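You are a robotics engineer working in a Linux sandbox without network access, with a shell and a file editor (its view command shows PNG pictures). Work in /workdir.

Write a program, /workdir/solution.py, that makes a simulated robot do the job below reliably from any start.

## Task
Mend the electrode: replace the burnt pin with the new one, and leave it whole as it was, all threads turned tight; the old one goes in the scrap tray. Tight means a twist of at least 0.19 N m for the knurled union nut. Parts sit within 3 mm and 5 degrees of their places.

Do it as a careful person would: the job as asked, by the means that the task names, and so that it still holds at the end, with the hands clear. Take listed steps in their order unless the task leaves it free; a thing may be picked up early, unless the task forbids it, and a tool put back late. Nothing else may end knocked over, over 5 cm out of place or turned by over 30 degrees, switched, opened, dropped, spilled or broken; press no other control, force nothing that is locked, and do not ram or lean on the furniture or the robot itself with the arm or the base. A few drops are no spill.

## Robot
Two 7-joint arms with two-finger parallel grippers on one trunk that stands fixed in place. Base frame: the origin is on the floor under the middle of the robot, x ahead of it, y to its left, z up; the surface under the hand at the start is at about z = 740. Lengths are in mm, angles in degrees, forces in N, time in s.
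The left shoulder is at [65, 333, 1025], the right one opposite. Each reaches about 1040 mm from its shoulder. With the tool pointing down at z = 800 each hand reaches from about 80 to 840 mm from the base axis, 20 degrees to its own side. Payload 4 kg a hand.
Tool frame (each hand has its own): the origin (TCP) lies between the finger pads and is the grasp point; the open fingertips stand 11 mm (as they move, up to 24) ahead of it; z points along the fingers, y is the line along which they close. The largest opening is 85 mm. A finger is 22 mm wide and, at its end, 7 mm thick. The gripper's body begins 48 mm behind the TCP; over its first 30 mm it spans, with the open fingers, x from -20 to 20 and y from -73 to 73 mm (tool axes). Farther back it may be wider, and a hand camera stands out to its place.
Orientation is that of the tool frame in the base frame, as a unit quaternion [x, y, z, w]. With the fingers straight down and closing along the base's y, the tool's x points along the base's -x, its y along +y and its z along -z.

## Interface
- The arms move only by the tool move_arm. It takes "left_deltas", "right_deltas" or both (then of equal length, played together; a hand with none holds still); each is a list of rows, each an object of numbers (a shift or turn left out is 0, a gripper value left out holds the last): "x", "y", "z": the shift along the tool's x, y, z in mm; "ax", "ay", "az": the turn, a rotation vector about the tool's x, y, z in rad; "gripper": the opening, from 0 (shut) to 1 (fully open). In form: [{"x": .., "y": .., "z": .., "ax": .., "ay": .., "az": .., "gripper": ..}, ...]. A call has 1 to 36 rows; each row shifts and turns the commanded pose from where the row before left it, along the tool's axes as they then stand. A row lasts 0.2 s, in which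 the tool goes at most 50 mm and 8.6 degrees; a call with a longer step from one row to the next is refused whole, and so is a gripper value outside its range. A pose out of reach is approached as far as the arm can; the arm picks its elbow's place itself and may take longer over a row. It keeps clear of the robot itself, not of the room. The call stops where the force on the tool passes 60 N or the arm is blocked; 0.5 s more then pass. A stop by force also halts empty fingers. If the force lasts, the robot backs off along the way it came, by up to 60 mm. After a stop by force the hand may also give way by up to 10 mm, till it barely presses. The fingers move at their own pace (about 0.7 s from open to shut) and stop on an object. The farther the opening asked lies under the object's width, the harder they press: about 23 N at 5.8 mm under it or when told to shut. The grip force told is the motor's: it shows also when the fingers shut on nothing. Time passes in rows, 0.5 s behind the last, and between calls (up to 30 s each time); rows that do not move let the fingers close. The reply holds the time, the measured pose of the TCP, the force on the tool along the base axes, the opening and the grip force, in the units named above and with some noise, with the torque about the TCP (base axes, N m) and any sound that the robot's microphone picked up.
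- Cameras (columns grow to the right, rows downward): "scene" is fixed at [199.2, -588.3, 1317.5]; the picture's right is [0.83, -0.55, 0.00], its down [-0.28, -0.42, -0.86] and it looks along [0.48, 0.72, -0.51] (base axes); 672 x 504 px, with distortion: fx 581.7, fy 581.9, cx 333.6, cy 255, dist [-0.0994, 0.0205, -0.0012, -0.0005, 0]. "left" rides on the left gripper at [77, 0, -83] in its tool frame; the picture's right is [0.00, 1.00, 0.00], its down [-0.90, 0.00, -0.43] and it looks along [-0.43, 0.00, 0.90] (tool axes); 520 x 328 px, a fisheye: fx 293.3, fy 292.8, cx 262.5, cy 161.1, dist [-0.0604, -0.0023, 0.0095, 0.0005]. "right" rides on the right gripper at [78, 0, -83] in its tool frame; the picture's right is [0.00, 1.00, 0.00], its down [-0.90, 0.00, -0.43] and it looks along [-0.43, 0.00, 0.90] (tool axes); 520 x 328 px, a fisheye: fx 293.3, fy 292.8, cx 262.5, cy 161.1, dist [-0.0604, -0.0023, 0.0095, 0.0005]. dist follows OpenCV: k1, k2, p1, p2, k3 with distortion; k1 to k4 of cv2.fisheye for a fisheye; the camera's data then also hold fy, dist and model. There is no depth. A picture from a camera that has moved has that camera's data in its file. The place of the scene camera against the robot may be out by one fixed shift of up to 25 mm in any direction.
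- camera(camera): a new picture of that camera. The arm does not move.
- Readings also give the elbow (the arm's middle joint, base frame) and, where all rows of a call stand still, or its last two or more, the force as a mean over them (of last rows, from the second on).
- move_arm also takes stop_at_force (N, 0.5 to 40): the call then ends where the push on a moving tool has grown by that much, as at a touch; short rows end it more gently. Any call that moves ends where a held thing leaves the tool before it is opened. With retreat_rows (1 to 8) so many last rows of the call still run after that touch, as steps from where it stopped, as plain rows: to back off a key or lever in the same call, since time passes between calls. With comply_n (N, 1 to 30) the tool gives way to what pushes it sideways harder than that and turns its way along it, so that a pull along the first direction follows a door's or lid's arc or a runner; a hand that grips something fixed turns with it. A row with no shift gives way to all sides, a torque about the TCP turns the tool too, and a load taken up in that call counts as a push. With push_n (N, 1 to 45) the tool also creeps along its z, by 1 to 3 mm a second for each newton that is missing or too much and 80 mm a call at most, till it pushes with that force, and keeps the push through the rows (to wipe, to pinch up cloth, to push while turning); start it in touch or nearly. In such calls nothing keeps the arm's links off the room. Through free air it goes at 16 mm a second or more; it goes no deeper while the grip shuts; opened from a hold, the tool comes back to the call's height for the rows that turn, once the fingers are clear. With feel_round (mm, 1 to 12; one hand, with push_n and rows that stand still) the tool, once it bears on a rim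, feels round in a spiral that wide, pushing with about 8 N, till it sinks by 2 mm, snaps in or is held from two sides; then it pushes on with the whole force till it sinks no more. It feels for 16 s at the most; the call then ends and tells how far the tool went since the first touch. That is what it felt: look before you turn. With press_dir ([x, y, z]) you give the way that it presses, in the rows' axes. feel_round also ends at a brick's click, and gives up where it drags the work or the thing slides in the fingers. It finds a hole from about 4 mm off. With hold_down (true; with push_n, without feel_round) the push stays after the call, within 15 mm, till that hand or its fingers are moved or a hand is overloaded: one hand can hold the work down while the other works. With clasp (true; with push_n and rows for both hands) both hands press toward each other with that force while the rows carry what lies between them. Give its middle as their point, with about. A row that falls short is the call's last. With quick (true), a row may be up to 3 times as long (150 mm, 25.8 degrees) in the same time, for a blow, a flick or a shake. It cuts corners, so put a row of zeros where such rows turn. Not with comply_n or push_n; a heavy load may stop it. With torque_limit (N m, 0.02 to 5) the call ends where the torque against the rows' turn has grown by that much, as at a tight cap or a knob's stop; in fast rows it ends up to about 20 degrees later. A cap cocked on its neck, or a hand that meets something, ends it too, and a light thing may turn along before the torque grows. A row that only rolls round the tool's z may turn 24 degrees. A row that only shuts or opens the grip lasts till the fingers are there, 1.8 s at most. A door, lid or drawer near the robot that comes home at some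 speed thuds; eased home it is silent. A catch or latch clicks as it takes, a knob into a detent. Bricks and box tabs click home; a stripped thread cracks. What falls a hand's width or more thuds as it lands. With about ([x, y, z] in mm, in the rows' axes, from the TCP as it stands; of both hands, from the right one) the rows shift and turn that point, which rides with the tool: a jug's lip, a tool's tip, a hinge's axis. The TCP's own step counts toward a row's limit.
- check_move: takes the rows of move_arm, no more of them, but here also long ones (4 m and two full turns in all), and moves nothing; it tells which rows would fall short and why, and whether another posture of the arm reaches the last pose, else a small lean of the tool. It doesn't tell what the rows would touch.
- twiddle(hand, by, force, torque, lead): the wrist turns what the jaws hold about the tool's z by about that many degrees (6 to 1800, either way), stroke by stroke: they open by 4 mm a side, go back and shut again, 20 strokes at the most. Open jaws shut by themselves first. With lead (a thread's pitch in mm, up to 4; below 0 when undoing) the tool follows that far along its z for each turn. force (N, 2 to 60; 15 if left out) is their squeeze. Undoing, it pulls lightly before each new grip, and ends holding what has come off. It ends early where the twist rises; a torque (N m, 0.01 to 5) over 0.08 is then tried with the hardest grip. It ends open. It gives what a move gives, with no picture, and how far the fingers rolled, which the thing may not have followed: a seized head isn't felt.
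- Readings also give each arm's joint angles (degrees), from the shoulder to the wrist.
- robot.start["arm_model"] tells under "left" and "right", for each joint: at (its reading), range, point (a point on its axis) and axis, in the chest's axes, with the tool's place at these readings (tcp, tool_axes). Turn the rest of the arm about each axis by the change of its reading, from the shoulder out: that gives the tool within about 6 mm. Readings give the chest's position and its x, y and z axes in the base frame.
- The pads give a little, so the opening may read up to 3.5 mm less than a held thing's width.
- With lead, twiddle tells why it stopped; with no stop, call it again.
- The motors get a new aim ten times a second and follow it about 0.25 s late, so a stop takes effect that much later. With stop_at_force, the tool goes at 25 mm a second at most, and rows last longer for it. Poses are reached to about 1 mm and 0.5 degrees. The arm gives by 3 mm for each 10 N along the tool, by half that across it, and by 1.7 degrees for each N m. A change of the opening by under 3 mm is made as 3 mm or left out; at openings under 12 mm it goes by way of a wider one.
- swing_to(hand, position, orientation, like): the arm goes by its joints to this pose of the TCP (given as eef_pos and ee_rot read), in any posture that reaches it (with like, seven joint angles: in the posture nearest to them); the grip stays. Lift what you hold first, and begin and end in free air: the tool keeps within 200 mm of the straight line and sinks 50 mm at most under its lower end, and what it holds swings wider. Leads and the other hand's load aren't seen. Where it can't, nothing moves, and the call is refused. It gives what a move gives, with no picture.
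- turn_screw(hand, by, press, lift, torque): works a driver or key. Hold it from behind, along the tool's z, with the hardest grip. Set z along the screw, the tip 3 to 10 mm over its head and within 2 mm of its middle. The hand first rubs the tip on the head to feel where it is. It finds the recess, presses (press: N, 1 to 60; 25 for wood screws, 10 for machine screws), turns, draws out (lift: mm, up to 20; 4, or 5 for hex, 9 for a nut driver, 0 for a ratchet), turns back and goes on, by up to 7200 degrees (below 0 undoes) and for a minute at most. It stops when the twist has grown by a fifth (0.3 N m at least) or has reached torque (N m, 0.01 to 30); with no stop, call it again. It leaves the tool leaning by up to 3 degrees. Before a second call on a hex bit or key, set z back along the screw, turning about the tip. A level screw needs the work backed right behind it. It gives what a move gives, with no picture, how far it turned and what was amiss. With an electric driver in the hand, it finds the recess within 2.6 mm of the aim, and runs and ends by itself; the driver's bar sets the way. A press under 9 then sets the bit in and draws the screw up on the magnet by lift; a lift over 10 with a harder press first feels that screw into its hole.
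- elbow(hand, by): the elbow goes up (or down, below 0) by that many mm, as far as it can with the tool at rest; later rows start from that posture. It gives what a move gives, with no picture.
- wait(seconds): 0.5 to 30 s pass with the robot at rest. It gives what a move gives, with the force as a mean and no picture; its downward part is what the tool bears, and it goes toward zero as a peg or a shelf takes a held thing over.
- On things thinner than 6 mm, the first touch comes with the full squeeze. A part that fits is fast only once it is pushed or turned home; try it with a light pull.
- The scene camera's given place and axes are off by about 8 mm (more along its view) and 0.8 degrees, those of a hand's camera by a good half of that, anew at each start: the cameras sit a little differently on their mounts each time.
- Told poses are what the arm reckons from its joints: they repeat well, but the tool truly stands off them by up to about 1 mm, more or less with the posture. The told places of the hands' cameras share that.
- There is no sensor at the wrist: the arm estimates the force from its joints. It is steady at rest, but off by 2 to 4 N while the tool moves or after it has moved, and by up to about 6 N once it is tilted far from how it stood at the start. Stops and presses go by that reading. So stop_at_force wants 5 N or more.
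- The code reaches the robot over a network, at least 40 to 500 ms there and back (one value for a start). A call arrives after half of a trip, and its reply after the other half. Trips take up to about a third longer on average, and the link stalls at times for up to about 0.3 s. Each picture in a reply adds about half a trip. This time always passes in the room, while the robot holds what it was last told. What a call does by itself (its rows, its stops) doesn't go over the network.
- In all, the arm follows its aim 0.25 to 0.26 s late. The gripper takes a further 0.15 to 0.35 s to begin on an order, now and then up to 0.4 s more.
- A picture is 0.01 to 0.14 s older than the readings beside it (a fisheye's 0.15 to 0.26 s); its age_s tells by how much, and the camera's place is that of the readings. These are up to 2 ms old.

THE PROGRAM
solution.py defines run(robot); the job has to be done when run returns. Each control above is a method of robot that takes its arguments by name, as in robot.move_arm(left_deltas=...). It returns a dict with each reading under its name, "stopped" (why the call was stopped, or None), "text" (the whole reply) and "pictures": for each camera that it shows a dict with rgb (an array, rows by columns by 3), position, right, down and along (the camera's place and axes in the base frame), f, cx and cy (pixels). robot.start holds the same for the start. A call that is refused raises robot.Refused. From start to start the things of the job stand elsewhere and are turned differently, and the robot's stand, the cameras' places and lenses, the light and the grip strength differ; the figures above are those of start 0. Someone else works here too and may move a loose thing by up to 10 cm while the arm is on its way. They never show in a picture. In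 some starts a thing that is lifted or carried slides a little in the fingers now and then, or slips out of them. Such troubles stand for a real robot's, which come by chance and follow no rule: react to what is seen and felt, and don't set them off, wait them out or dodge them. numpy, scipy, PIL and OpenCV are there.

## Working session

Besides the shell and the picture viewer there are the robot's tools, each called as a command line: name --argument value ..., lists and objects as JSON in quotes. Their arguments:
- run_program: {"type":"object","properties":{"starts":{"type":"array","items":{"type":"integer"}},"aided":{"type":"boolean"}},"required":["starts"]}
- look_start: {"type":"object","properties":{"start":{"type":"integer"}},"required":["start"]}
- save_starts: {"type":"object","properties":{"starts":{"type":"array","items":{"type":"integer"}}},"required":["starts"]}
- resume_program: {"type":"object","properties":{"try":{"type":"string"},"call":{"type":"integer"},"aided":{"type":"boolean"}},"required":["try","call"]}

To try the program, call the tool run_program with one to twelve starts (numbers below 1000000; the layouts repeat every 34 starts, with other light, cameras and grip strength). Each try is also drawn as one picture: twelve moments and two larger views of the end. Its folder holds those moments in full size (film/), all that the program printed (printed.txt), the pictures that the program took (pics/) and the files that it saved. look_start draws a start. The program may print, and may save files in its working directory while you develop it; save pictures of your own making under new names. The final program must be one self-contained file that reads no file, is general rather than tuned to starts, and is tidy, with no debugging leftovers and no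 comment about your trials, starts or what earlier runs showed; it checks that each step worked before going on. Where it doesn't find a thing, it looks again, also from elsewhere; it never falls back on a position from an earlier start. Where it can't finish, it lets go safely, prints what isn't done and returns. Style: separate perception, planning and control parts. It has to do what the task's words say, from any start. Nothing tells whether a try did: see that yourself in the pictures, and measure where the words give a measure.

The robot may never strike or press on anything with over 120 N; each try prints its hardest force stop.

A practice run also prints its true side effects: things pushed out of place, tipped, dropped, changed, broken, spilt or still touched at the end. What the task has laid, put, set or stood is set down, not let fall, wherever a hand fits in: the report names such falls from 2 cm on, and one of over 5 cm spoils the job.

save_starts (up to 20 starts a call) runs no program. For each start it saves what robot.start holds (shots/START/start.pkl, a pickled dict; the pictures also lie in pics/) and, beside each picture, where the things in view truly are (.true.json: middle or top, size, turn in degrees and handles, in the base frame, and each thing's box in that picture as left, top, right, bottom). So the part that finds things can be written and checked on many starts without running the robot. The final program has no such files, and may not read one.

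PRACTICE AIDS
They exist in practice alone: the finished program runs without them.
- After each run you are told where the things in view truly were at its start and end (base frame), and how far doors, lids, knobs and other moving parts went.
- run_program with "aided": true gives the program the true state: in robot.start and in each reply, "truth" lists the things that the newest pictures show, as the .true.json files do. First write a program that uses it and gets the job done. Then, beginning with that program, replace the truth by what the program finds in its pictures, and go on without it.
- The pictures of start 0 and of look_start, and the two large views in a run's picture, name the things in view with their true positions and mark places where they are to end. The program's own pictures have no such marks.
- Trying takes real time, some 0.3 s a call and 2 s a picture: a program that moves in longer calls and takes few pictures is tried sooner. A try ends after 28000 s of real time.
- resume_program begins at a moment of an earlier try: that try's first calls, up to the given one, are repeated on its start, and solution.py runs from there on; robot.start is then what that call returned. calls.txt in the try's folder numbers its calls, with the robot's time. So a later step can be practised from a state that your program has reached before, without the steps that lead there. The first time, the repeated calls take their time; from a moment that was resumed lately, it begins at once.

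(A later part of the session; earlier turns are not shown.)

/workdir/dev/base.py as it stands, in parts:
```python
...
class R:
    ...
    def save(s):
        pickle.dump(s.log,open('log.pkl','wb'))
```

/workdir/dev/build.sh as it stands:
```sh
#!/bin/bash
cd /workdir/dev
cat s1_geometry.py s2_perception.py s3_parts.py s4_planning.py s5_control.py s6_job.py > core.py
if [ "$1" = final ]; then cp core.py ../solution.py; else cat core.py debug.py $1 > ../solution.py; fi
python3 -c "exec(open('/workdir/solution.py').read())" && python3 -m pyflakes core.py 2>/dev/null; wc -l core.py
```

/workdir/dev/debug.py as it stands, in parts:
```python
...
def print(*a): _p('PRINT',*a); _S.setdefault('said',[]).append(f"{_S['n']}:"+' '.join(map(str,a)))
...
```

```bash
sed -n 941,1360p /workdir/solution.py
```

```text
        from_shoulder = np.linalg.norm(places[:, :2] - arm.shoulder[:2], axis=1)
        cost = from_site - 1.5 * np.minimum(room, 95) + 2 * np.maximum(places[:, 0] - self.site[0] + 30, 0)
        usable = (room > 50) & (from_site > 130) & (from_site < 330) & (from_shoulder > 420) & (from_shoulder < 680)
        targets = []
        for place in places[usable][np.argsort(cost[usable])]:
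            if len(targets) < 8 and all(apart(place, target.place) >= 55 for target in targets):
                targets.append(Target(place, tilt, BENCH + PIN.height + 8))
        return targets


def hand_balls(opening):
    """Balls (x, y, z, radius in the tool frame) that fill the hand and its camera."""
    half, tip = opening / 2, fingertip(opening)
    balls = [(0, 0, -100, 45), (0, 0, -150, 48), (0, 0, -210, 48), (0, 0, -270, 48), (0, 0, -320, 52),
             (80, 0, -88, 29), (68, 0, -165, 42), (-48, 0, -108, 24)]
    for side in (-1, 1):
        balls += [(x, side * (half + 3.5), tip - 4, 4) for x in (-7, 0, 7)]
        balls += [(x, side * (half + 6), tip - back, 7) for x in (-5, 5) for back in (15, 27)]
        balls += [(0, side * (half + 14), tip - 45, 18), (0, side * (half / 2 + 32), -60, 22)]
    return np.array(balls, float)


def carried_balls(part, held, pose):
    """Small balls (in the tool frame) on the rims of the held body, where it is and where it may slide to."""
    marks = np.array([(r, z, phi) for r, z in held.shape.rims for phi in np.arange(12) * np.pi / 6])
    points = held.surface(marks, np.array([300.0, 900.0, 0.0]))
    points = np.vstack([points, points - slack(part) * UP @ pose.frame])
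    return np.column_stack([points, np.ones(len(points))])


def clearance(poses, balls, posts):
    """The least gap between the balls, at any of the poses, and the posts."""
    least = np.inf
    for pose in poses:
        centres = pose.position + balls[:, :3] @ pose.frame.T
        near = posts[np.linalg.norm(posts[:, :2] - pose.position[:2], axis=1) < 330]
        sideways = np.linalg.norm(centres[:, None, :2] - near[:, :2], axis=-1) - near[:, 2]
        gaps = np.hypot(np.maximum(sideways, 0), np.maximum(centres[:, 2:] - near[:, 3], 0)) - balls[:, 3:]
        least = min(least, gaps.min(initial=np.inf))
    return float(least)


def headroom(poses, balls):
    """The least gap between the balls, at any of the poses, and the bench."""
    return min(float((pose.height + balls[:, :3] @ pose.frame[2] - balls[:, 3]).min()) for pose in poses) - BENCH


def wrist_of(pose):
    return pose.position - WRIST * pose.frame[:, 2]


def in_reach(arm, pose):
    """Whether the wrist is within the arm's span, and bent neither too far nor through its straight position."""
    span = wrist_of(pose) - arm.shoulder
    distance = np.linalg.norm(span)
    if not ARM_SPAN[0] < distance < ARM_SPAN[1]:
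        return False
    dip = np.degrees(np.arccos((distance ** 2 + FOREARM ** 2 - UPPER_ARM ** 2) / (2 * distance * FOREARM)))
    forearm = rotation(dip * unit(np.cross(UP, span))) @ unit(span)
    return 22 < angle_between(forearm, pose.frame[:, 2]) < 112


def yaw_to(arm, goal):
    """The turn about the vertical to goal that keeps the last joint in its range, and where it leaves that joint."""
    yaw = heading(goal.frame[:, 1]) - heading(arm.pose.frame[:, 1])
    swing = wrapped(heading(wrist_of(goal) - arm.shoulder) - heading(wrist_of(arm.pose) - arm.shoulder))
    roll = wrapped(arm.roll + arm.roll_sense * (yaw - swing))
    return (roll - arm.roll) * arm.roll_sense + swing, roll


def steps_between(start, goal, yaw=None, step=35.0):
    """Poses, one for each row, on the straight way to goal, turning by yaw about the vertical."""
    if yaw is None:
        yaw = wrapped(heading(goal.frame[:, 1]) - heading(start.frame[:, 1]))
    rest = Rotation.from_matrix(rotation(-yaw * UP) @ goal.frame @ start.frame.T).as_rotvec(degrees=True)
    shift = goal.position - start.position
    count = int(max(np.linalg.norm(shift) / step, (abs(yaw) + np.linalg.norm(rest)) / 8.0)) + 1
    return [Pose(start.position + s * shift, rotation(s * yaw * UP) @ rotation(s * rest) @ start.frame)
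            for s in np.arange(1, count + 1) / count]


def route(arm, goal, balls, posts):
    """Poses that lead to goal clear of the posts and the bench, or None.

    The way is straight, or else higher up and, where the arm is stretched, nearer to the shoulder."""
    yaw, start = yaw_to(arm, goal)[0], arm.pose

    def room(poses):
        return min(clearance(poses, balls, posts), headroom(poses, balls))

    def drawn(pose, rise, back):
        inward = unit(at_height(arm.shoulder - pose.position, 0))
        return Pose(at_height(pose.position, max(start.height, goal.height) + rise) + back * inward, pose.frame)

    margin = min(TRAVEL_MARGIN, room([start, goal]) - 0.5)
    ways = [[(start, goal, yaw)]]
    for detour in sorted(product(range(0, 200, 20), (0, 50, 120, 200)), key=sum):
        up, over = drawn(start, *detour), drawn(goal, *detour)
        ways.append([(start, up, 0.0), (up, over, yaw), (over, goal, 0.0)])
    for legs in ways:
        fine = [pose for leg in legs for pose in steps_between(*leg, step=12.0)]
        if all(in_reach(arm, pose) for pose in fine[2::2]) and room(fine) >= margin:
            return [pose for leg in legs for pose in steps_between(*leg)]
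    return None


def workable(world, arm, options, opening, part=None):
    """Those options that the arm reaches with room for its hand, the best first."""
    options = [option for option in options if abs(yaw_to(arm, option.hover)[1]) < WRIST_ROLL
               and in_reach(arm, option.hover) and in_reach(arm, option.low)]
    if not options:
        return []
    rated, balls = [], hand_balls(opening)
    travel_posts, work_posts = world.travel_posts(), world.work_posts(part, options[0].low)
    for option in options:
        room = clearance(steps_between(option.hover, option.low, step=20.0), balls, work_posts)
        if min(room, clearance([option.hover], balls, travel_posts) - 3, headroom([option.low], balls)) > 1:
            turn, roll = yaw_to(arm, option.hover)
            rated.append(option._replace(cost=option.cost + (roll / 90) ** 2 + abs(turn) / 180 + max(25 - room, 0) / 5))
    return sorted(rated, key=lambda option: option.cost)


def resting_pose(arm):
    """A pose high up on the arm's own side."""
    out = np.array([380.0, 0.5 * arm.shoulder[1], 20.0])
    return Pose(arm.shoulder + out, tool_frame(heading(out)))


def camera_sides(arm, place):
    """Headings for the camera's side of the hand, all round."""
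    return heading(place - arm.shoulder) + np.arange(0, 360, 20)


def look_options(arm, place, distance, leans, unlike=()):
    """Poses with place this far ahead of the TCP; those cost least whose camera is far from the eyes in unlike."""
    options = []
    for lean in leans:
        for side in camera_sides(arm, place):
            frame = tool_frame(side, lean)
            pose = Pose(place - distance * frame[:, 2], frame)
            eye = pose.position + frame @ [77.0, 0.0, -83.0]
            novelty = min([angle_between(eye - place, other - place) for other in unlike] + [35.0])
            options.append(Option(1.5 * leans.index(lean) + (35 - novelty) / 4, pose, pose))
    return options


class Grip(namedtuple("Grip", "part body style")):
    """A way to take a part that rests as body."""

    @property
    def width(self):
        """What lies between the pads; upside down, a part has its widest rim uppermost."""
        if self.style.endwise:
            return self.part.shape.height
        return 2 * self.part.shape.radius if self.body.inverted else self.part.width

    @property
    def opening(self):
        bulk = 2 * self.part.shape.radius - 8 if self.style.depth == 1 and not self.style.endwise else 0
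        return min(max(self.width, bulk) + self.style.spare, FULL_OPENING)

    def facings(self, arm, lean):
        """Lists of the camera's sides with which the pads lie flat against the body; in each it is held alike."""
        body = self.body
        if self.style.endwise:
            return [[heading(body.axis) - 90, heading(body.axis) + 90]] if abs(body.tilt - 90) < 15 else []
        if abs(body.tilt - 90) > 84:
            return [camera_sides(arm, body.foot)]
        if body.lying and lean in FLIP_LEANS:
            return [[heading(-body.axis)]]
        both = [heading(-body.axis) + self.style.skew, heading(body.axis) + self.style.skew]
        return [both] if abs(body.tilt - 90) < 3 else [[side] for side in both]

    def pose(self, frame):
        """The pose with this frame in which the pads cover the body's axis and keep off what it rests on."""
        part, body, style = self
        corner, length = FINGER_WIDTH / 2 * abs(frame[2, 0]), part.shape.height
        if body.lying:
            half_pad = FINGER_WIDTH / 2 * abs(frame[:, 0] @ body.axis)
            tips = body.along(length / 2 if style.endwise else part.hold + half_pad)
            tips = at_height(tips, max(tips[2] - 8 * style.depth, body.heights[0] + 2.5 + corner))
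        else:
            full = length - part.hold - corner if body.upright else min(12.0, length - 3.5 - corner)
            tips = body.along(length - full * style.depth if body.upright else full * style.depth)
            tips = tips - 15 * style.depth * frame[2, 2] * at_height(frame[:, 2], 0)
        aside = style.offset * unit(at_height(frame[:, 0], 0))
        return Pose(tips + aside - fingertip(self.width) * frame[:, 2], frame)


def grip_options(world, grip, sides, lean):
    """Ways to the grip from these sides, each from a hover pose that is over the part and would lift it clear."""
    part, body, options = grip.part, grip.body, []
    around = world.top(part) if apart(body.middle, world.site) < 45 else body.heights[0] + 15
    lift = around + slack(part) + 6 - body.heights[0]
    for side in sides:
        low = grip.pose(tool_frame(side, lean))
        over = max(around, body.heights[1]) + HOVER_GAP - tips_height(low, 0)
        options.append(Option(0.0, low.raised(max(over, lift)), low))
    return options


def pinched(body, pose):
    """The body in the tool frame once the pads have shut on it and so centred and squared it."""
    local = body.into(pose)
    axis = unit(local.axis * ([0, 1, 0] if abs(local.axis[1]) > 0.7 else [1, 0, 1]))
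    return Body(body.shape, local.middle * [1, 0, 1] - axis * body.shape.height / 2, axis)


def lean_for(held, tilt):
    """The least lean of the tool that gives the held body this tilt; one held by its ends needs none."""
    if abs(held.axis[1]) > 0.7:
        return 0.0
    upright = np.degrees(np.arctan2(-held.axis[0], -held.axis[2]))
    return min(wrapped(upright - tilt), wrapped(upright + tilt), key=abs)


def rest_option(held, target, side):
    """Setting the held body down at the target, with the camera toward side and the fingertips just clear."""
    pose = Pose(np.zeros(3), tool_frame(side, lean_for(held, target.tilt)))
    body = held.out_of(pose)
    lowest = min(body.heights[0], tips_height(pose, 2 * held.shape.radius) - 2)
    low = Pose(target.place - at_height(body.middle, lowest), pose.frame)
    return Option(0.0, low.raised(target.above - target.place[2]), low)


def rest_options(arm, held, target):
    """Ways to set the held body down; one that is laid down is best left pointing at the shoulder."""
    options = [rest_option(held, target, side) for side in camera_sides(arm, target.place)]
    if not target.tilt:
        return options
    inward = at_height(arm.shoulder - target.place, 0)
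    return [o._replace(cost=angle_between(o.low.frame @ held.axis, inward) / 20) for o in options]


def carries(world, arms, grip, leans, targets):
    """The ways in which one of the arms takes the gripped part to one of the targets, the most upright first."""
    for lean, arm in product(leans, arms):
        for sides in grip.facings(arm, lean):
            options = workable(world, arm, grip_options(world, grip, sides, lean), grip.opening, grip.part)
            if options:
                held = pinched(grip.body, options[0].low)
                good = [target for target in targets
                        if workable(world, arm, rest_options(arm, held, target), grip.width, grip.part)]
                if good:
                    yield Carry(arm.side, lean, grip, options, good)


def plan_carries(world, arms, part, body, target):
    """Ways to carry a part on, the best first: to target if one hand can do that, else to a handier place.

    arms come in their order of preference; without a target the part is put aside."""
    firm, tilt = Grip(part, body, FIRM), 0 if body.upright else 90 if body.lying else 180
    parking = world.parking_targets(arms[0], part, tilt)
    if part is NUT and part in world.stack:
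        yield from carries(world, arms, firm, [0], [target] if target else parking)
        return
    if target and abs(target.tilt - body.tilt) < 3:
        yield from carries(world, arms, firm, [0] if part is NUT else LEANS, [target])
    if tilt:
        yield from carries(world, arms, firm, FLIP_LEANS, world.parking_targets(arms[0], part, tilt - 90))
    for style in [FIRM] + CRAMPED:
        yield from carries(world, arms, Grip(part, body, style), LEANS, parking)


# =============================================================================
# Control
# =============================================================================

MAX_ROWS = 36
STILL = {"x": 0.0}


class Arm:
    """One arm with its hand and camera. aim is the commanded pose, from which rows count."""

    def __init__(self, robot, side):
        self.robot, self.side = robot, side
        self.mount = NO_MOUNT_ERROR
        self.part = self.held = self.gripped = None
        self.resting = False
        model, start = robot.start["arm_model"][side], robot.start
        on_first_axis = at_height(model["point"][0], model["point"][1][2])
        self.shoulder = np.array(start["chest position"]) + on_first_axis @ np.array(start["chest axes"])
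        self.turn_sense = np.sign(model["axis"][0][2])
        self.roll_sense = -np.sign(np.array(model["axis"][6]) @ np.array(model["tool_axes"][2]))
        self._read(start)
        self.aim = self.pose
        self.first_picture = Picture(start["pictures"][side], self.mount, self.pose, self.opening)

    def _read(self, reply):
        def reading(name):
            return reply[f"{self.side}_{name}"]

        self.pose = Pose(np.array(reading("eef_pos"), float), Rotation.from_quat(reading("ee_rot")).as_matrix())
        self.twist = float(np.array(reading("wrist_torque")) @ -self.pose.frame[:, 2])
        self.opening = reading("grip_width")
        self.roll = reading("joint angles")[6]

    @property
    def state(self):
        return ArmState(self.side, self.shoulder, self.aim, self.roll, self.roll_sense)

    @property
    def wound(self):
        """How far the upright hand is rolled about its z from having its camera turned away from the shoulder."""
        return wrapped(heading(self.aim.position - self.shoulder) - heading(self.aim.frame[:, 0]))

    def _rows(self, poses):
        rows = []
        for before, after in zip([self.aim] + poses, poses):
            shift = (after.position - before.position) @ before.frame
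            turn = Rotation.from_matrix(before.frame.T @ after.frame).as_rotvec()
            rows.append({key: round(float(value), 6)
                         for key, value in zip(("x", "y", "z", "ax", "ay", "az"), [*shift, *turn])})
        return rows

    def _move(self, rows, aim=None, **options):
        """Plays the rows, which lead to aim, and tells why they were stopped, if they were."""
        reply = self.robot.move_arm(**{f"{self.side}_deltas": rows}, **options)
        self._read(reply)
        self.aim = self.pose if reply["stopped"] or "push_n" in options else aim or self.aim
        if self.held is not None and (self.opening < self.gripped - 5 or "left the tool" in str(reply["stopped"])):
            name, self.part, self.held = self.part.name, None, None
            raise Mishap(f"the {name} slipped out of the fingers")
        return reply["stopped"]

    def can_follow(self, poses):
        stride = 1 + len(poses) // MAX_ROWS
        rows = self._rows(poses[::-stride][::-1])
        return "every row is in reach" in self.robot.check_move(**{f"{self.side}_deltas": rows})

    def follow(self, poses, **options):
        """Goes through the poses, one for each row, and tells whether it came to their end."""
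        for first in range(0, len(poses), MAX_ROWS - 1):
            chunk = poses[first:first + MAX_ROWS - 1]
            if self._move(self._rows(chunk) + [STILL], chunk[-1], **options):
                return False
        return True

    def _arrived(self):
        """Whether the hand is where it was sent; the aim is then trued by what the arm reads."""
        miss = self.pose.position - self.aim.position
        turn = Rotation.from_matrix(self.pose.frame @ self.aim.frame.T).as_rotvec(degrees=True)
        near = np.linalg.norm(miss) < 4 and np.linalg.norm(turn) < 3
        self.aim = Pose(self.aim.position + 0.4 * miss, rotation(0.4 * turn) @ self.aim.frame) if near else self.pose
        return near

    def travel(self, poses):
        """Goes through free air, and makes sure that it has arrived."""
        self.resting = False
        for _ in range(2):
            if not self.follow(poses):
                break
            if self._arrived():
                return
            poses = steps_between(self.aim, poses[-1])
        raise Mishap(f"the {self.side} arm did not get where it was sent")

    def swing(self, pose):
        """Goes by the joints to a pose in the open, and into the plain posture with the elbow up."""
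        plain = [self.turn_sense * heading(pose.position - self.shoulder), 20, 0, 90, 0, 70, 0]
        reply = self.robot.swing_to(hand=self.side, position=pose.position.tolist(), like=[float(a) for a in plain],
                                    orientation=Rotation.from_matrix(pose.frame).as_quat().tolist())
        self._read(reply)
        self.aim = pose
        if not self._arrived():
            raise Mishap(f"the {self.side} arm did not get where it was sent")

    def creep(self, height, force=6.0):
        """Goes slowly up or down till the TCP is at this height, and tells whether it got there without a touch."""
        rise = height - self.aim.height
        return self.follow(steps_between(self.aim, self.aim.raised(rise), step=5.0 if rise > 0 else 3.0),
                           stop_at_force=force)

    def feel_in(self):
        """Presses down lightly and feels round for the hole."""
        self._move([STILL] * 3, push_n=8.0, feel_round=4.0, press_dir=[float(c) for c in -UP @ self.aim.frame])

    def roll_by(self, degrees, step=20.0, sink=0.0, **options):
        """Rolls the hand while it sinks by so much, and tells whether it went all the way."""
        count = int(abs(degrees) / step) + 1
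        poses = [Pose(self.aim.position - share * sink * UP, self.aim.frame @ rotation([0, 0, share * degrees]))
                 for share in np.arange(1, count + 1) / count]
        return self.follow(poses, **options)

    def wring(self, idle, least, ample):
        """Rolls on degree by degree, while the twist grows past least and till it is ample, and returns the greatest.

        The arm's reading is idle without a twist, and ripples with the angle, so five steps are averaged."""
        twists, greatest = [], 0.0
        while len(twists) < (40 if greatest > least else 12) and greatest < ample:
            self.roll_by(1.0)
            twists.append(self.twist - idle)
            greatest = max(greatest, sum(twists[-5:]) / 5, twists[-1] - 0.2)
        return greatest

    def open_to(self, opening):
        self.part = self.held = None
        if abs(opening - self.opening) > 3:
            self._move([{"gripper": opening / FULL_OPENING}])

    def shut(self, width):
        """Shuts the fingers and tells whether they hold something of this width."""
        self._move([{"gripper": 0.0}])
        return -4.0 < self.opening - width < 2.5

    def take(self, part, body):
        """Notes that the shut fingers hold the part, which was seen as this body."""
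        self.part, self.held, self.gripped = part, pinched(body, self.pose), self.opening

    def look(self):
        return Picture(self.robot.camera(camera=self.side)["pictures"][self.side], self.mount, self.pose, self.opening)


# =============================================================================
# The job
# =============================================================================

ATTEMPTS = 20
ASIDE = 75.0
```

```bash
sed -n 1361,1792p /workdir/solution.py
```

```text
BENEATH = {NEW_PIN: None, SLEEVE: NEW_PIN, HEAD: SLEEVE, NUT: HEAD}
STROKE = 240.0
TIGHT = 0.19
AMPLE = 2 * TIGHT


class Job:
    """Takes the electrode apart and puts it together again, looking afresh before every carry."""

    def __init__(self, robot):
        self.robot = robot
        self.arms = [Arm(robot, "left"), Arm(robot, "right")]
        self.world = World()
        self.last_place = {}
        self.failed_ways = []
        self.checked = None
        self.tight = False

    # ---- Getting about

    def reach(self, arm, options, part=None):
        """Takes the arm to the hover pose of the best option that it finds a way to, and returns it, or None."""
        balls, posts = hand_balls(arm.opening), self.world.travel_posts()
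        if arm.held is not None:
            balls = np.vstack([balls, carried_balls(arm.part, arm.held, arm.pose)])
        for option in workable(self.world, arm.state, options, arm.opening, part)[:8]:
            poses = route(arm.state, option.hover, balls, posts)
            if poses and arm.can_follow(poses + [option.low]):
                arm.travel(poses)
                return option
        return None

    def rest(self, arm):
        """Takes the arm up and out to its side."""
        if not arm.resting:
            pose = resting_pose(arm.state)
            poses = route(arm.state, pose, hand_balls(arm.opening), self.world.travel_posts())
            if poses and arm.can_follow(poses):
                arm.travel(poses)
            else:
                arm.creep(max(arm.aim.height, BENCH + 240), force=15)
            arm.swing(pose)
            arm.resting = True

    def use(self, side):
        """The arm on this side, with the other one out of its way."""
        self.rest(next(arm for arm in self.arms if arm.side != side))
        return next(arm for arm in self.arms if arm.side == side)

    def view(self, place, distance, leans=(0, -15, -30, -42), unlike=(), arms=None):
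        """A picture of the place from the first arm that can take one."""
        for arm in arms or self.arms:
            options = look_options(arm.state, place, distance, leans, unlike)
            if workable(self.world, arm.state, options, arm.opening) and self.reach(self.use(arm.side), options):
                return arm.look()
        raise Mishap("no hand can look there")

    def tour(self, near):
        """Pictures of the bench from high up, beginning near a place."""
        places = [np.array([x, y, BENCH]) for x in (340, 530, 720) for y in (-480, -160, 160, 480)]
        for leans in ((-25, -35, 0), (0, -15, -35)):
            for place in [at_height(near, BENCH)] + sorted(places, key=lambda place: apart(place, near)):
                try:
                    yield self.view(place, 300, leans)
                except Mishap:
                    continue

    # ---- Finding things

    def survey(self):
        """Maps the bench, finds the electrode, the tray and the new pin, and trues both cameras."""
        world, whole = self.world, [OLD_PIN, SLEEVE, HEAD, NUT]
        pictures = [arm.first_picture for arm in self.arms]
        for arm in self.arms:
            arm.swing(resting_pose(arm.state))
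        for arm in self.arms:
            self.reach(arm, look_options(arm.state, np.array([740, 0.65 * arm.shoulder[1], BENCH + 40]), 340, (-25,)))
            pictures.append(arm.look())
        more = self.tour(np.array([600.0, 0.0, BENCH]))

        def first(find, name):
            for picture in chain(pictures[::-1], more):
                if picture not in pictures:
                    pictures.append(picture)
                found = find(picture)
                if found is not None:
                    return found
            raise Trouble(f"the {name} is nowhere to be seen")

        site = first(lambda picture: find_electrode(picture, whole), "electrode")
        world.tray = first(find_tray, "scrap tray")
        for picture in pictures:
            world.map.add(picture)
        world.back_edge = world.map.back_edge(site[0] + 70)
        world.place_electrode(site, find_fittings(pictures, site), whole)
        self.arms.sort(key=lambda arm: apart(arm.shoulder, site))
        for arm in self.arms[::-1]:
            self.true_camera(arm, whole)
        self.last_place = {part: world.site for part in whole}
        sightings = [s for picture in pictures for s in find_part(picture, NEW_PIN, world.bodies(), world.can_rest)]
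        self.last_place[NEW_PIN] = max(sightings, key=merit_of).body.middle if sightings else world.site
        self.locate(NEW_PIN)
        return True

    def true_camera(self, arm, whole):
        """Finds how the arm's camera sits on its mount, and exactly where the electrode is."""
        world, pictures = self.world, []
        for distance in (150, 90, 130, 80, 110, 160):
            eyes = [picture.camera.eye for picture in pictures]
            pictures.append(self.view(world.site + 105 * UP, distance, unlike=eyes, arms=[arm]))
            if len(pictures) >= 4:
                mount, site, support = calibrate(pictures, world.site, whole)
                if support > LIKELY:
                    arm.mount = mount
                    world.place_electrode(site, find_fittings(pictures, site), whole)
                    return
        raise Mishap(f"the {arm.side} camera's pictures of the electrode do not agree")

    def locate(self, part):
        """Finds the part and returns its body: the first sure sighting, or else the likeliest of all."""
        best = Sighting(LIKELY, None)
        for sighting in self.search(part):
            best = max(best, sighting, key=merit_of)
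            if best.merit > SURE[part.colour]:
                break
        if best.body is None:
            raise Trouble(f"the {part.name} is nowhere to be seen")
        self.last_place[part] = best.body.middle
        return self.world.note(part, best.body)

    def search(self, part):
        """Sightings of the part from looks where it was last, and then all over the bench."""
        world, near = self.world, self.last_place[part]
        perch = seated(part, world.site).middle + 12 * UP
        if apart(near, world.site) < 60:
            yield self.spot_on_electrode(part)
        yield from self.spot_on_bench(part, near)
        if apart(near, world.site) < 60:
            yield self.spot_askew(part, perch)
        tried = []
        for picture in self.tour(near):
            for _, body in find_part(picture, part, world.bodies(part), world.can_rest)[:3]:
                if sum(apart(body.middle, place) < 30 for place in tried) < 2:
                    tried.append(body.middle)
                    yield from self.spot_on_bench(part, body.middle)
        yield self.spot_on_electrode(part)
        for place in (perch, world.tray.middle + 20 * UP, at_height(near, BENCH + 20)):
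            yield self.spot_askew(part, place)

    def spot_on_electrode(self, part):
        """A sighting of the part at or over its seat, from a slanting look."""
        seat = seated(part, self.world.site)
        picture = self.view(seat.middle, 100, (24, 12, 0, -15, -30), arms=self.arms[:1])
        return find_on_electrode(picture, part, seat, self.world.fixed_bodies(part))

    def spot_on_bench(self, part, near):
        """Sightings of the part loose near a place, each from two close pictures, or more where these leave doubt."""
        world, others = self.world, self.world.bodies(part)
        try:
            first = self.view(at_height(near, BENCH + 20), 150)
            for _, guess in find_part(first, part, others, world.can_rest)[:2]:
                second = self.view(guess.middle, 120, unlike=[first.camera.eye])
                merit, body = confirm_loose([first, second], part, guess, others)
                if world.can_rest(part, body):
                    yield Sighting(merit, body)
                if merit > LIKELY / 2:
                    yield self.spot_askew(part, body.middle)
        except Mishap as mishap:
            print(f"Looking elsewhere, because {mishap}.")

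    def spot_askew(self, part, near):
        """A sighting of the part perched or leaning near a place, from three sides."""
        pictures = []
        for _ in range(3):
            pictures.append(self.view(near, 120, unlike=[picture.camera.eye for picture in pictures]))
        return find_askew(pictures, part, near, self.world.bodies(part), self.world.can_rest)

    def spot_tray(self):
        for tray in filter(None, map(find_tray, self.tour(self.world.tray.middle))):
            self.world.tray = tray
            return
        raise Trouble("the scrap tray is nowhere to be seen")

    # ---- Handling parts

    def pick(self, arm, grip, options):
        """Grips the part and lifts it clear."""
        world, (part, body, _) = self.world, grip
        arm.open_to(grip.opening)
        option = self.reach(arm, options, part)
        if option is None:
            raise Mishap(f"the {arm.side} arm found no free way to the {part.name}")
        if part in world.loose:
            picture, others = arm.look(), world.bodies(part)
            body = refine_loose([picture], body, others, search=4)
            if likeness(picture, part, body, others) < LIKELY:
                raise Mishap(f"the {part.name} is no longer where it was")
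        low = grip._replace(body=body).pose(option.low.frame)
        arm.travel(steps_between(arm.aim, low.raised(option.hover.height - low.height)))
        arm.creep(low.height)
        if arm.pose.height - low.height > SEATED:
            world.note_touch(arm.pose, arm.opening)
            raise Mishap(f"the fingers met something on their way to the {part.name}")
        if not arm.shut(grip.width):
            raise Mishap(f"the fingers missed the {part.name}")
        screwed_on = part is NUT and part in world.stack
        world.forget(part)
        if screwed_on:
            self.undo_nut(arm, body, option.hover.height)
        else:
            arm.take(part, body)
            if not arm.creep(option.hover.height, force=12):
                raise Mishap(f"the {part.name} does not come away")

    def put(self, arm, grip, targets):
        """Sets the held part down at the first of the targets that takes it, else on a bare spot."""
        world, part = self.world, grip.part
        for target in targets[:4] + world.parking_targets(arm.state, part, targets[0].tilt)[:6]:
            option = self.reach(arm, rest_options(arm.state, arm.held, target), part)
            on_electrode = apart(target.place, world.site) < 5
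            if option and (self.insert if on_electrode else self.set_down)(arm, part, target, option):
                body = arm.held.out_of(option.low)
                self.last_place[part] = body.middle
                if on_electrode and part is NUT:
                    self.do_up_nut(arm, option.low.height)
                arm.open_to(grip.opening)
                arm.travel(steps_between(arm.aim, arm.aim.raised(max(body.heights[1] + 38 - arm.aim.height, 30))))
                (world.stack if on_electrode else world.loose)[part] = body
                return
        raise Mishap(f"there is no place to set the {part.name} down")

    def lower(self, arm, height):
        """Lowers the held part till it touches, and tells whether it is down; it may have slid in the fingers."""
        arm.creep(height - 1.5)
        short = arm.pose.height - height
        return short < SEATED or short - slide_in_hand(arm.look(), arm.part, arm.held) < SEATED

    def set_down(self, arm, part, target, option):
        """Lowers the held part onto the bench or into the tray, if the place is still free."""
        picture, body = arm.look(), arm.held.out_of(arm.pose)
        colour = "red" if self.world.tray.inset(target.place) > 0 else None
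        hanging = [body.moved(-drop * UP) for drop in np.linspace(0, slack(part), 3)]
        if not spot_is_free(picture, target.place, part.shape.radius + 18, colour, hanging):
            return False
        for _ in range(3):
            arm.creep(option.low.height - 1.5)
            if arm.pose.height - option.low.height < slack(part):
                return True
        arm.creep(option.hover.height, force=15)
        return False

    def insert(self, arm, part, target, option):
        """Lowers the held part onto the electrode, feeling for its way where it catches."""
        picture = arm.look()
        slide = slide_in_hand(picture, part, arm.held)
        if abs(slide) < SEATED:
            arm.held = centred_in_hand(picture, arm.held)
        shift = electrode_shift(picture, self.world.fixed_bodies(), [arm.held.out_of(arm.pose).moved(-slide * UP)])
        option = rest_option(arm.held, target._replace(place=target.place + shift), option.low.camera_side)
        arm.travel(steps_between(arm.aim, option.hover))
        if self.lower(arm, option.low.height):
            return True
        arm.feel_in()
        if self.lower(arm, option.low.height):
            return True
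        self.checked = None
        arm.creep(option.hover.height, force=15)
        return False

    def free_hand(self, arm):
        """Lets go of whatever the hand has, once that rests on something, and lifts the hand clear."""
        if arm.held is not None:
            drop = arm.held.out_of(arm.aim).heights[0] - BENCH
            arm.part = arm.held = None
            arm.creep(arm.aim.height - drop, force=8)
        arm.open_to(min(arm.opening + 18, FULL_OPENING))
        arm.creep(max(arm.aim.height, BENCH + 190), force=15)

    # ---- The nut

    def regrip_nut(self, arm, sense, height):
        """Lets go of the nut, winds the hand back for a stroke in this sense, and grips again at this height."""
        arm.open_to(NUT.width + 14)
        arm.roll_by(-sense * STROKE / 2 - arm.wound, 24)
        if abs(arm.aim.height - height) > 1:
            arm.creep(height)
        if not arm.shut(NUT.width):
            raise Mishap("the fingers missed the nut")

    def undo_nut(self, arm, body, clear):
        """Unscrews the gripped nut, stroke by stroke, till a light pull lifts it to the height clear."""
        self.tight = False
        to_go = seated(NUT, self.world.site).foot[2] + THREAD - body.foot[2]
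        free = body.moved(max(to_go, 0) * UP)
        while to_go > -4 * PITCH:
            stroke = STROKE / 2 + arm.wound
            lead = stroke / 360 * PITCH
            arm.roll_by(-stroke, sink=-np.clip(to_go, 0, lead))
            to_go -= lead
            height = arm.aim.height
            if to_go < -PITCH / 2:
                arm.take(NUT, free)
                if arm.creep(clear):
                    return
                arm.creep(height, force=15)
            self.regrip_nut(arm, -1, height)
        raise Mishap("the nut does not come off")

    def do_up_nut(self, arm, start):
        """Screws the nut down from the hand's height start, slowly where its seat is near, till it is tight.

        The pads slip over the nut's corners, so a twist that is only just enough is tried again with new grips."""
        idle, borne, to_go = [arm.twist], [], THREAD
        while to_go > -3 * PITCH and len(borne) < 4 and max(borne, default=0) < AMPLE:
            if to_go < THREAD:
                self.regrip_nut(arm, 1, start - THREAD + max(to_go, 0))
                idle.append(arm.twist)
            before = arm.wound
            stroke = STROKE / 2 - before
            pace, limit = (15, 0.45) if to_go > PITCH else (6, 0.3)
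            if not arm.roll_by(stroke, pace, np.clip(to_go, 0, stroke / 360 * PITCH), torque_limit=limit):
                twist = arm.wring(np.mean(idle), TIGHT / 2, AMPLE)
                borne += [twist] if twist > 1.4 * TIGHT else []
            to_go -= max(arm.wound - before, 30) / 360 * PITCH
        self.tight = bool(borne)

    # ---- The steps: each call looks, does one carry if that is needed, and tells whether the step was done before

    def carry(self, part, body, target):
        """Carries the part on in the best way that has not failed twice since the last carry."""
        world = self.world
        if world.tray.inset(body.middle) > -50:
            self.spot_tray()
        for carry in plan_carries(world, [arm.state for arm in self.arms], part, body, target):
            way = carry.side, carry.lean, carry.grip.style
            if self.failed_ways.count(way) < 2:
                break
        else:
            self.failed_ways, world.touches = [], []
            raise Mishap(f"no hand can take the {part.name} from where it is")
        arm = self.use(carry.side)
        try:
            self.pick(arm, carry.grip, carry.options)
            self.put(arm, carry.grip, carry.targets)
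        except (Mishap, self.robot.Refused):
            untouched = part in world.stack or part in world.loose
            if untouched or arm.held is not None:
                self.failed_ways.append(way)
            if not untouched:
                self.last_place[part], self.checked = arm.pose.position, None
            self.free_hand(arm)
            raise
        self.failed_ways, world.touches = [], []

    def put_aside(self, part):
        body = self.locate(part)
        done = apart(body.middle, self.world.site) > ASIDE
        if not done:
            self.carry(part, body, None)
        return done

    def scrap(self, part):
        self.spot_tray()
        body, tray = self.locate(part), self.world.tray
        done = tray.inset(body.middle) > 5 and body.heights[0] < BENCH + 12
        if not done:
            self.carry(part, body, Target(tray.middle + TRAY_FLOOR * UP, 0 if body.upright else 90,
                                          tray.top + slack(part) + 6))
        return done

    def mount(self, part):
        world, beneath = self.world, BENEATH[part]
        body, seat = self.locate(part), seated(part, world.site)
        if part in world.stack and body.foot[2] < seat.foot[2] + SEATED and (self.tight or part is not NUT):
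            self.checked = part
            return True
        if part in world.loose and apart(body.middle, world.site) < ASIDE:
            self.carry(part, body, None)
        elif part in world.loose and beneath not in (None, self.checked):
            self.mount(beneath)
        else:
            self.carry(part, body, Target(seat.foot + (THREAD if part is NUT else 0) * UP, 0,
                                          world.top(part) + slack(part) + 6))
        return False

    def steps(self):
        return [("find the parts", self.survey),
                ("take off the union nut", lambda: self.put_aside(NUT)),
                ("take off the copper head", lambda: self.put_aside(HEAD)),
                ("take off the sleeve", lambda: self.put_aside(SLEEVE)),
                ("put the burnt pin in the scrap tray", lambda: self.scrap(OLD_PIN)),
                ("set the new pin in the holder", lambda: self.mount(NEW_PIN)),
                ("put the sleeve back", lambda: self.mount(SLEEVE)),
                ("put the copper head back", lambda: self.mount(HEAD)),
                ("do the union nut up tight", lambda: self.mount(NUT)),
                ("see that the burnt pin is still in the tray", lambda: self.scrap(OLD_PIN))]

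    def persist(self, step):
        """Repeats the step till it finds itself done."""
        self.failed_ways, self.world.touches = [], []
        for attempt in range(ATTEMPTS):
            try:
                if step():
                    return
            except (Mishap, self.robot.Refused) as mishap:
                print(f"Trying again, because {mishap}.")
                if attempt % 2:
                    self.withdraw()
        raise Trouble("a step does not work out")

    def withdraw(self):
        """Takes both hands, empty, away from the work."""
        for arm in sorted(self.arms, key=lambda arm: arm.aim.height):
            try:
                if not arm.resting:
                    self.free_hand(arm)
                    self.rest(arm)
            except (Mishap, self.robot.Refused) as mishap:
                print(f"The {arm.side} hand is not back at rest, because {mishap}.")


def run(robot):
    """Does the steps in their order. Whatever stops them, the hands let go and withdraw, and the rest is told."""
    job = Job(robot)
    to_do = job.steps()
    try:
        while to_do:
            job.persist(to_do[0][1])
            del to_do[0]
    except Exception as trouble:
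        print(f"Stopped, because {trouble}. Not done: {'; '.join(name for name, _ in to_do)}.")
    job.withdraw()
```

```bash
cd /workdir; ls runs/025_start54/pics | grep png | head -80 | tr '\n' ' '; python3 - <<'E'
from PIL import Image
import glob
fs=sorted(glob.glob('/workdir/runs/025_start54/pics/*.png'))
print(len(fs))
sel=fs[3:5]+fs[10:13]+fs[-5:-1]
W=Image.new('RGB',(520*3,328*3))
for i,f in enumerate(sel):
    print(f)
    W.paste(Image.open(f).resize((520,328)),((i%3)*520,(i//3)*328))
W.save('/tmp/m.png')
E
```

```text
000_left.png 000_right.png 000_scene.png 007_left.png 011_right.png 018_right.png 021_right.png 025_right.png 028_right.png 036_left.png 039_left.png 043_left.png 046_left.png 050_left.png 054_left.png 057_left.png 111_left.png 118_left.png 121_left.png 125_left.png 136_left.png 143_left.png 146_left.png 149_left.png 161_left.png 167_left.png 171_left.png 174_left.png 177_left.png 190_left.png 194_left.png 205_left.png 211_left.png 214_left.png 217_left.png 221_left.png 224_left.png 227_left.png 235_left.png 242_left.png 245_left.png 249_left.png 253_left.png 260_left.png 268_left.png 271_left.png 274_left.png 278_left.png 284_left.png 287_left.png 291_left.png 299_left.png 306_left.png 310_left.png 313_left.png 317_left.png 324_left.png 377_left.png 380_left.png 383_left.png 386_left.png 61
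/workdir/runs/025_start54/pics/007_left.png
/workdir/runs/025_start54/pics/011_right.png
/workdir/runs/025_start54/pics/039_left.png
/workdir/runs/025_start54/pics/043_left.png
/workdir/runs/025_start54/pics/046_left.png
/workdir/runs/025_start54/pics/324_left.png
/workdir/runs/025_start54/pics/377_left.png
/workdir/runs/025_start54/pics/380_left.png
/workdir/runs/025_start54/pics/383_left.png
```

View /tmp/m.png

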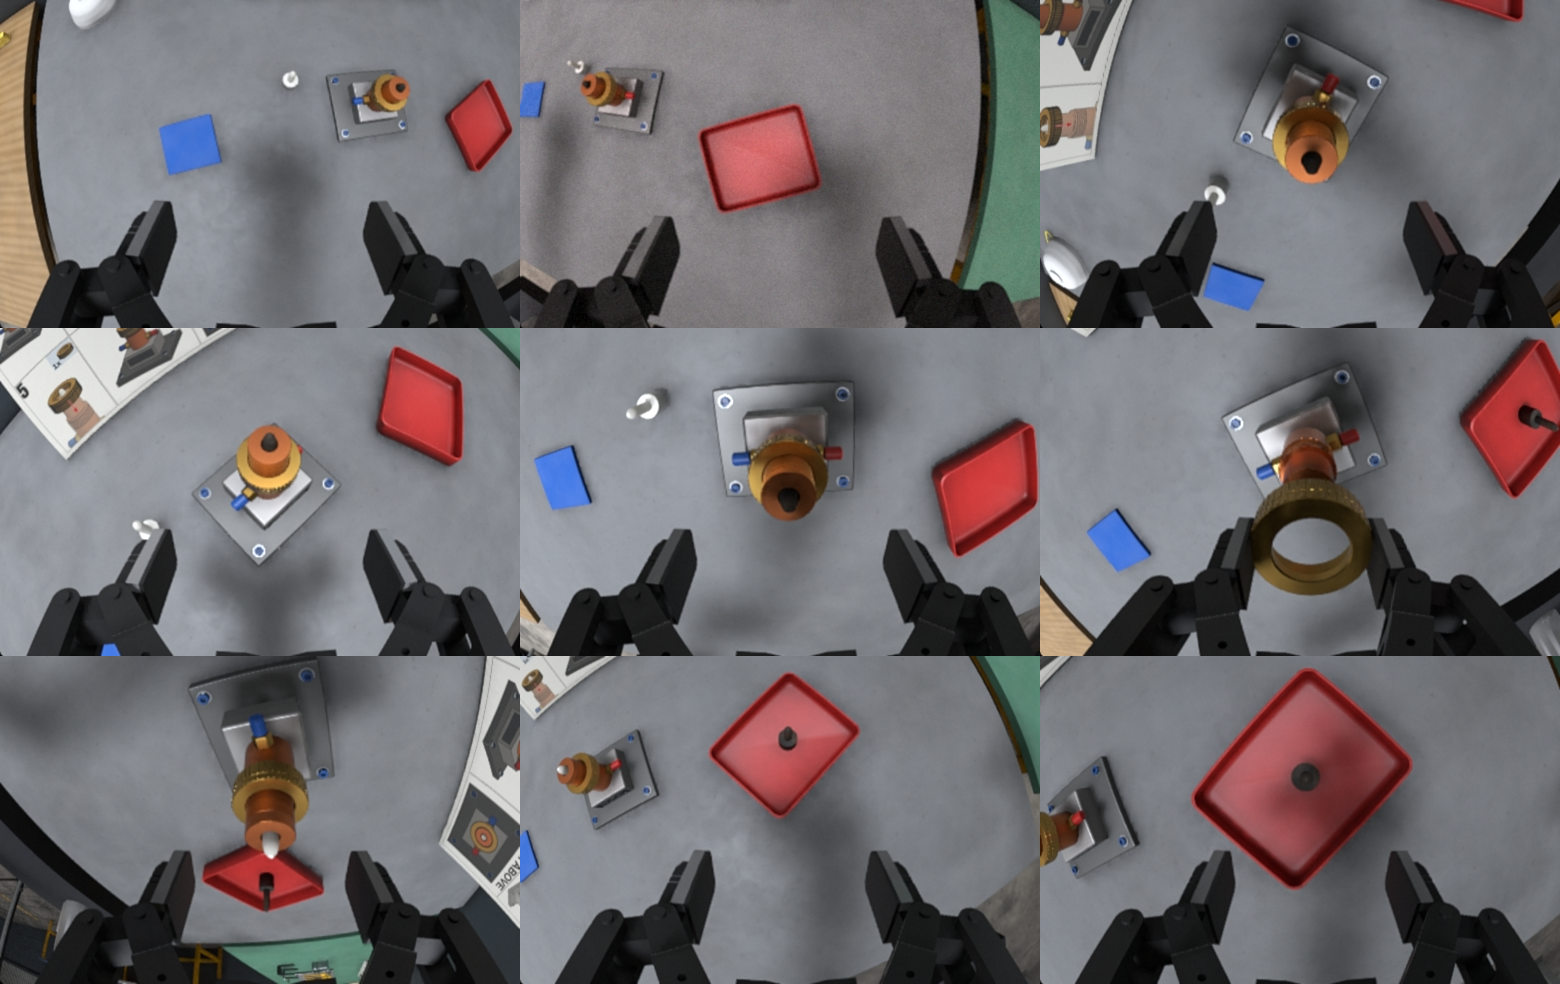

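```bash
cd /workdir/dev && python3 - <<'E'
s=open('s6_job.py').read()
old="        self.tight = bool(borne)\n"
new='''        self.tight = bool(borne)
        print(f"The union nut bore a twist of {max(borne):.2f} N m." if borne else "The union nut is not tight yet.")
'''
assert s.count(old)==1
open('s6_job.py','w').write(s.replace(old,new))
E
./build.sh final; awk 'length>120' ../solution.py | wc -l; diff ../solution.py ../runs/025_start46/solution.py
```

```text
1793 core.py
0
1686d1685
<         print(f"The union nut bore a twist of {max(borne):.2f} N m." if borne else "The union nut is not tight yet.")
```

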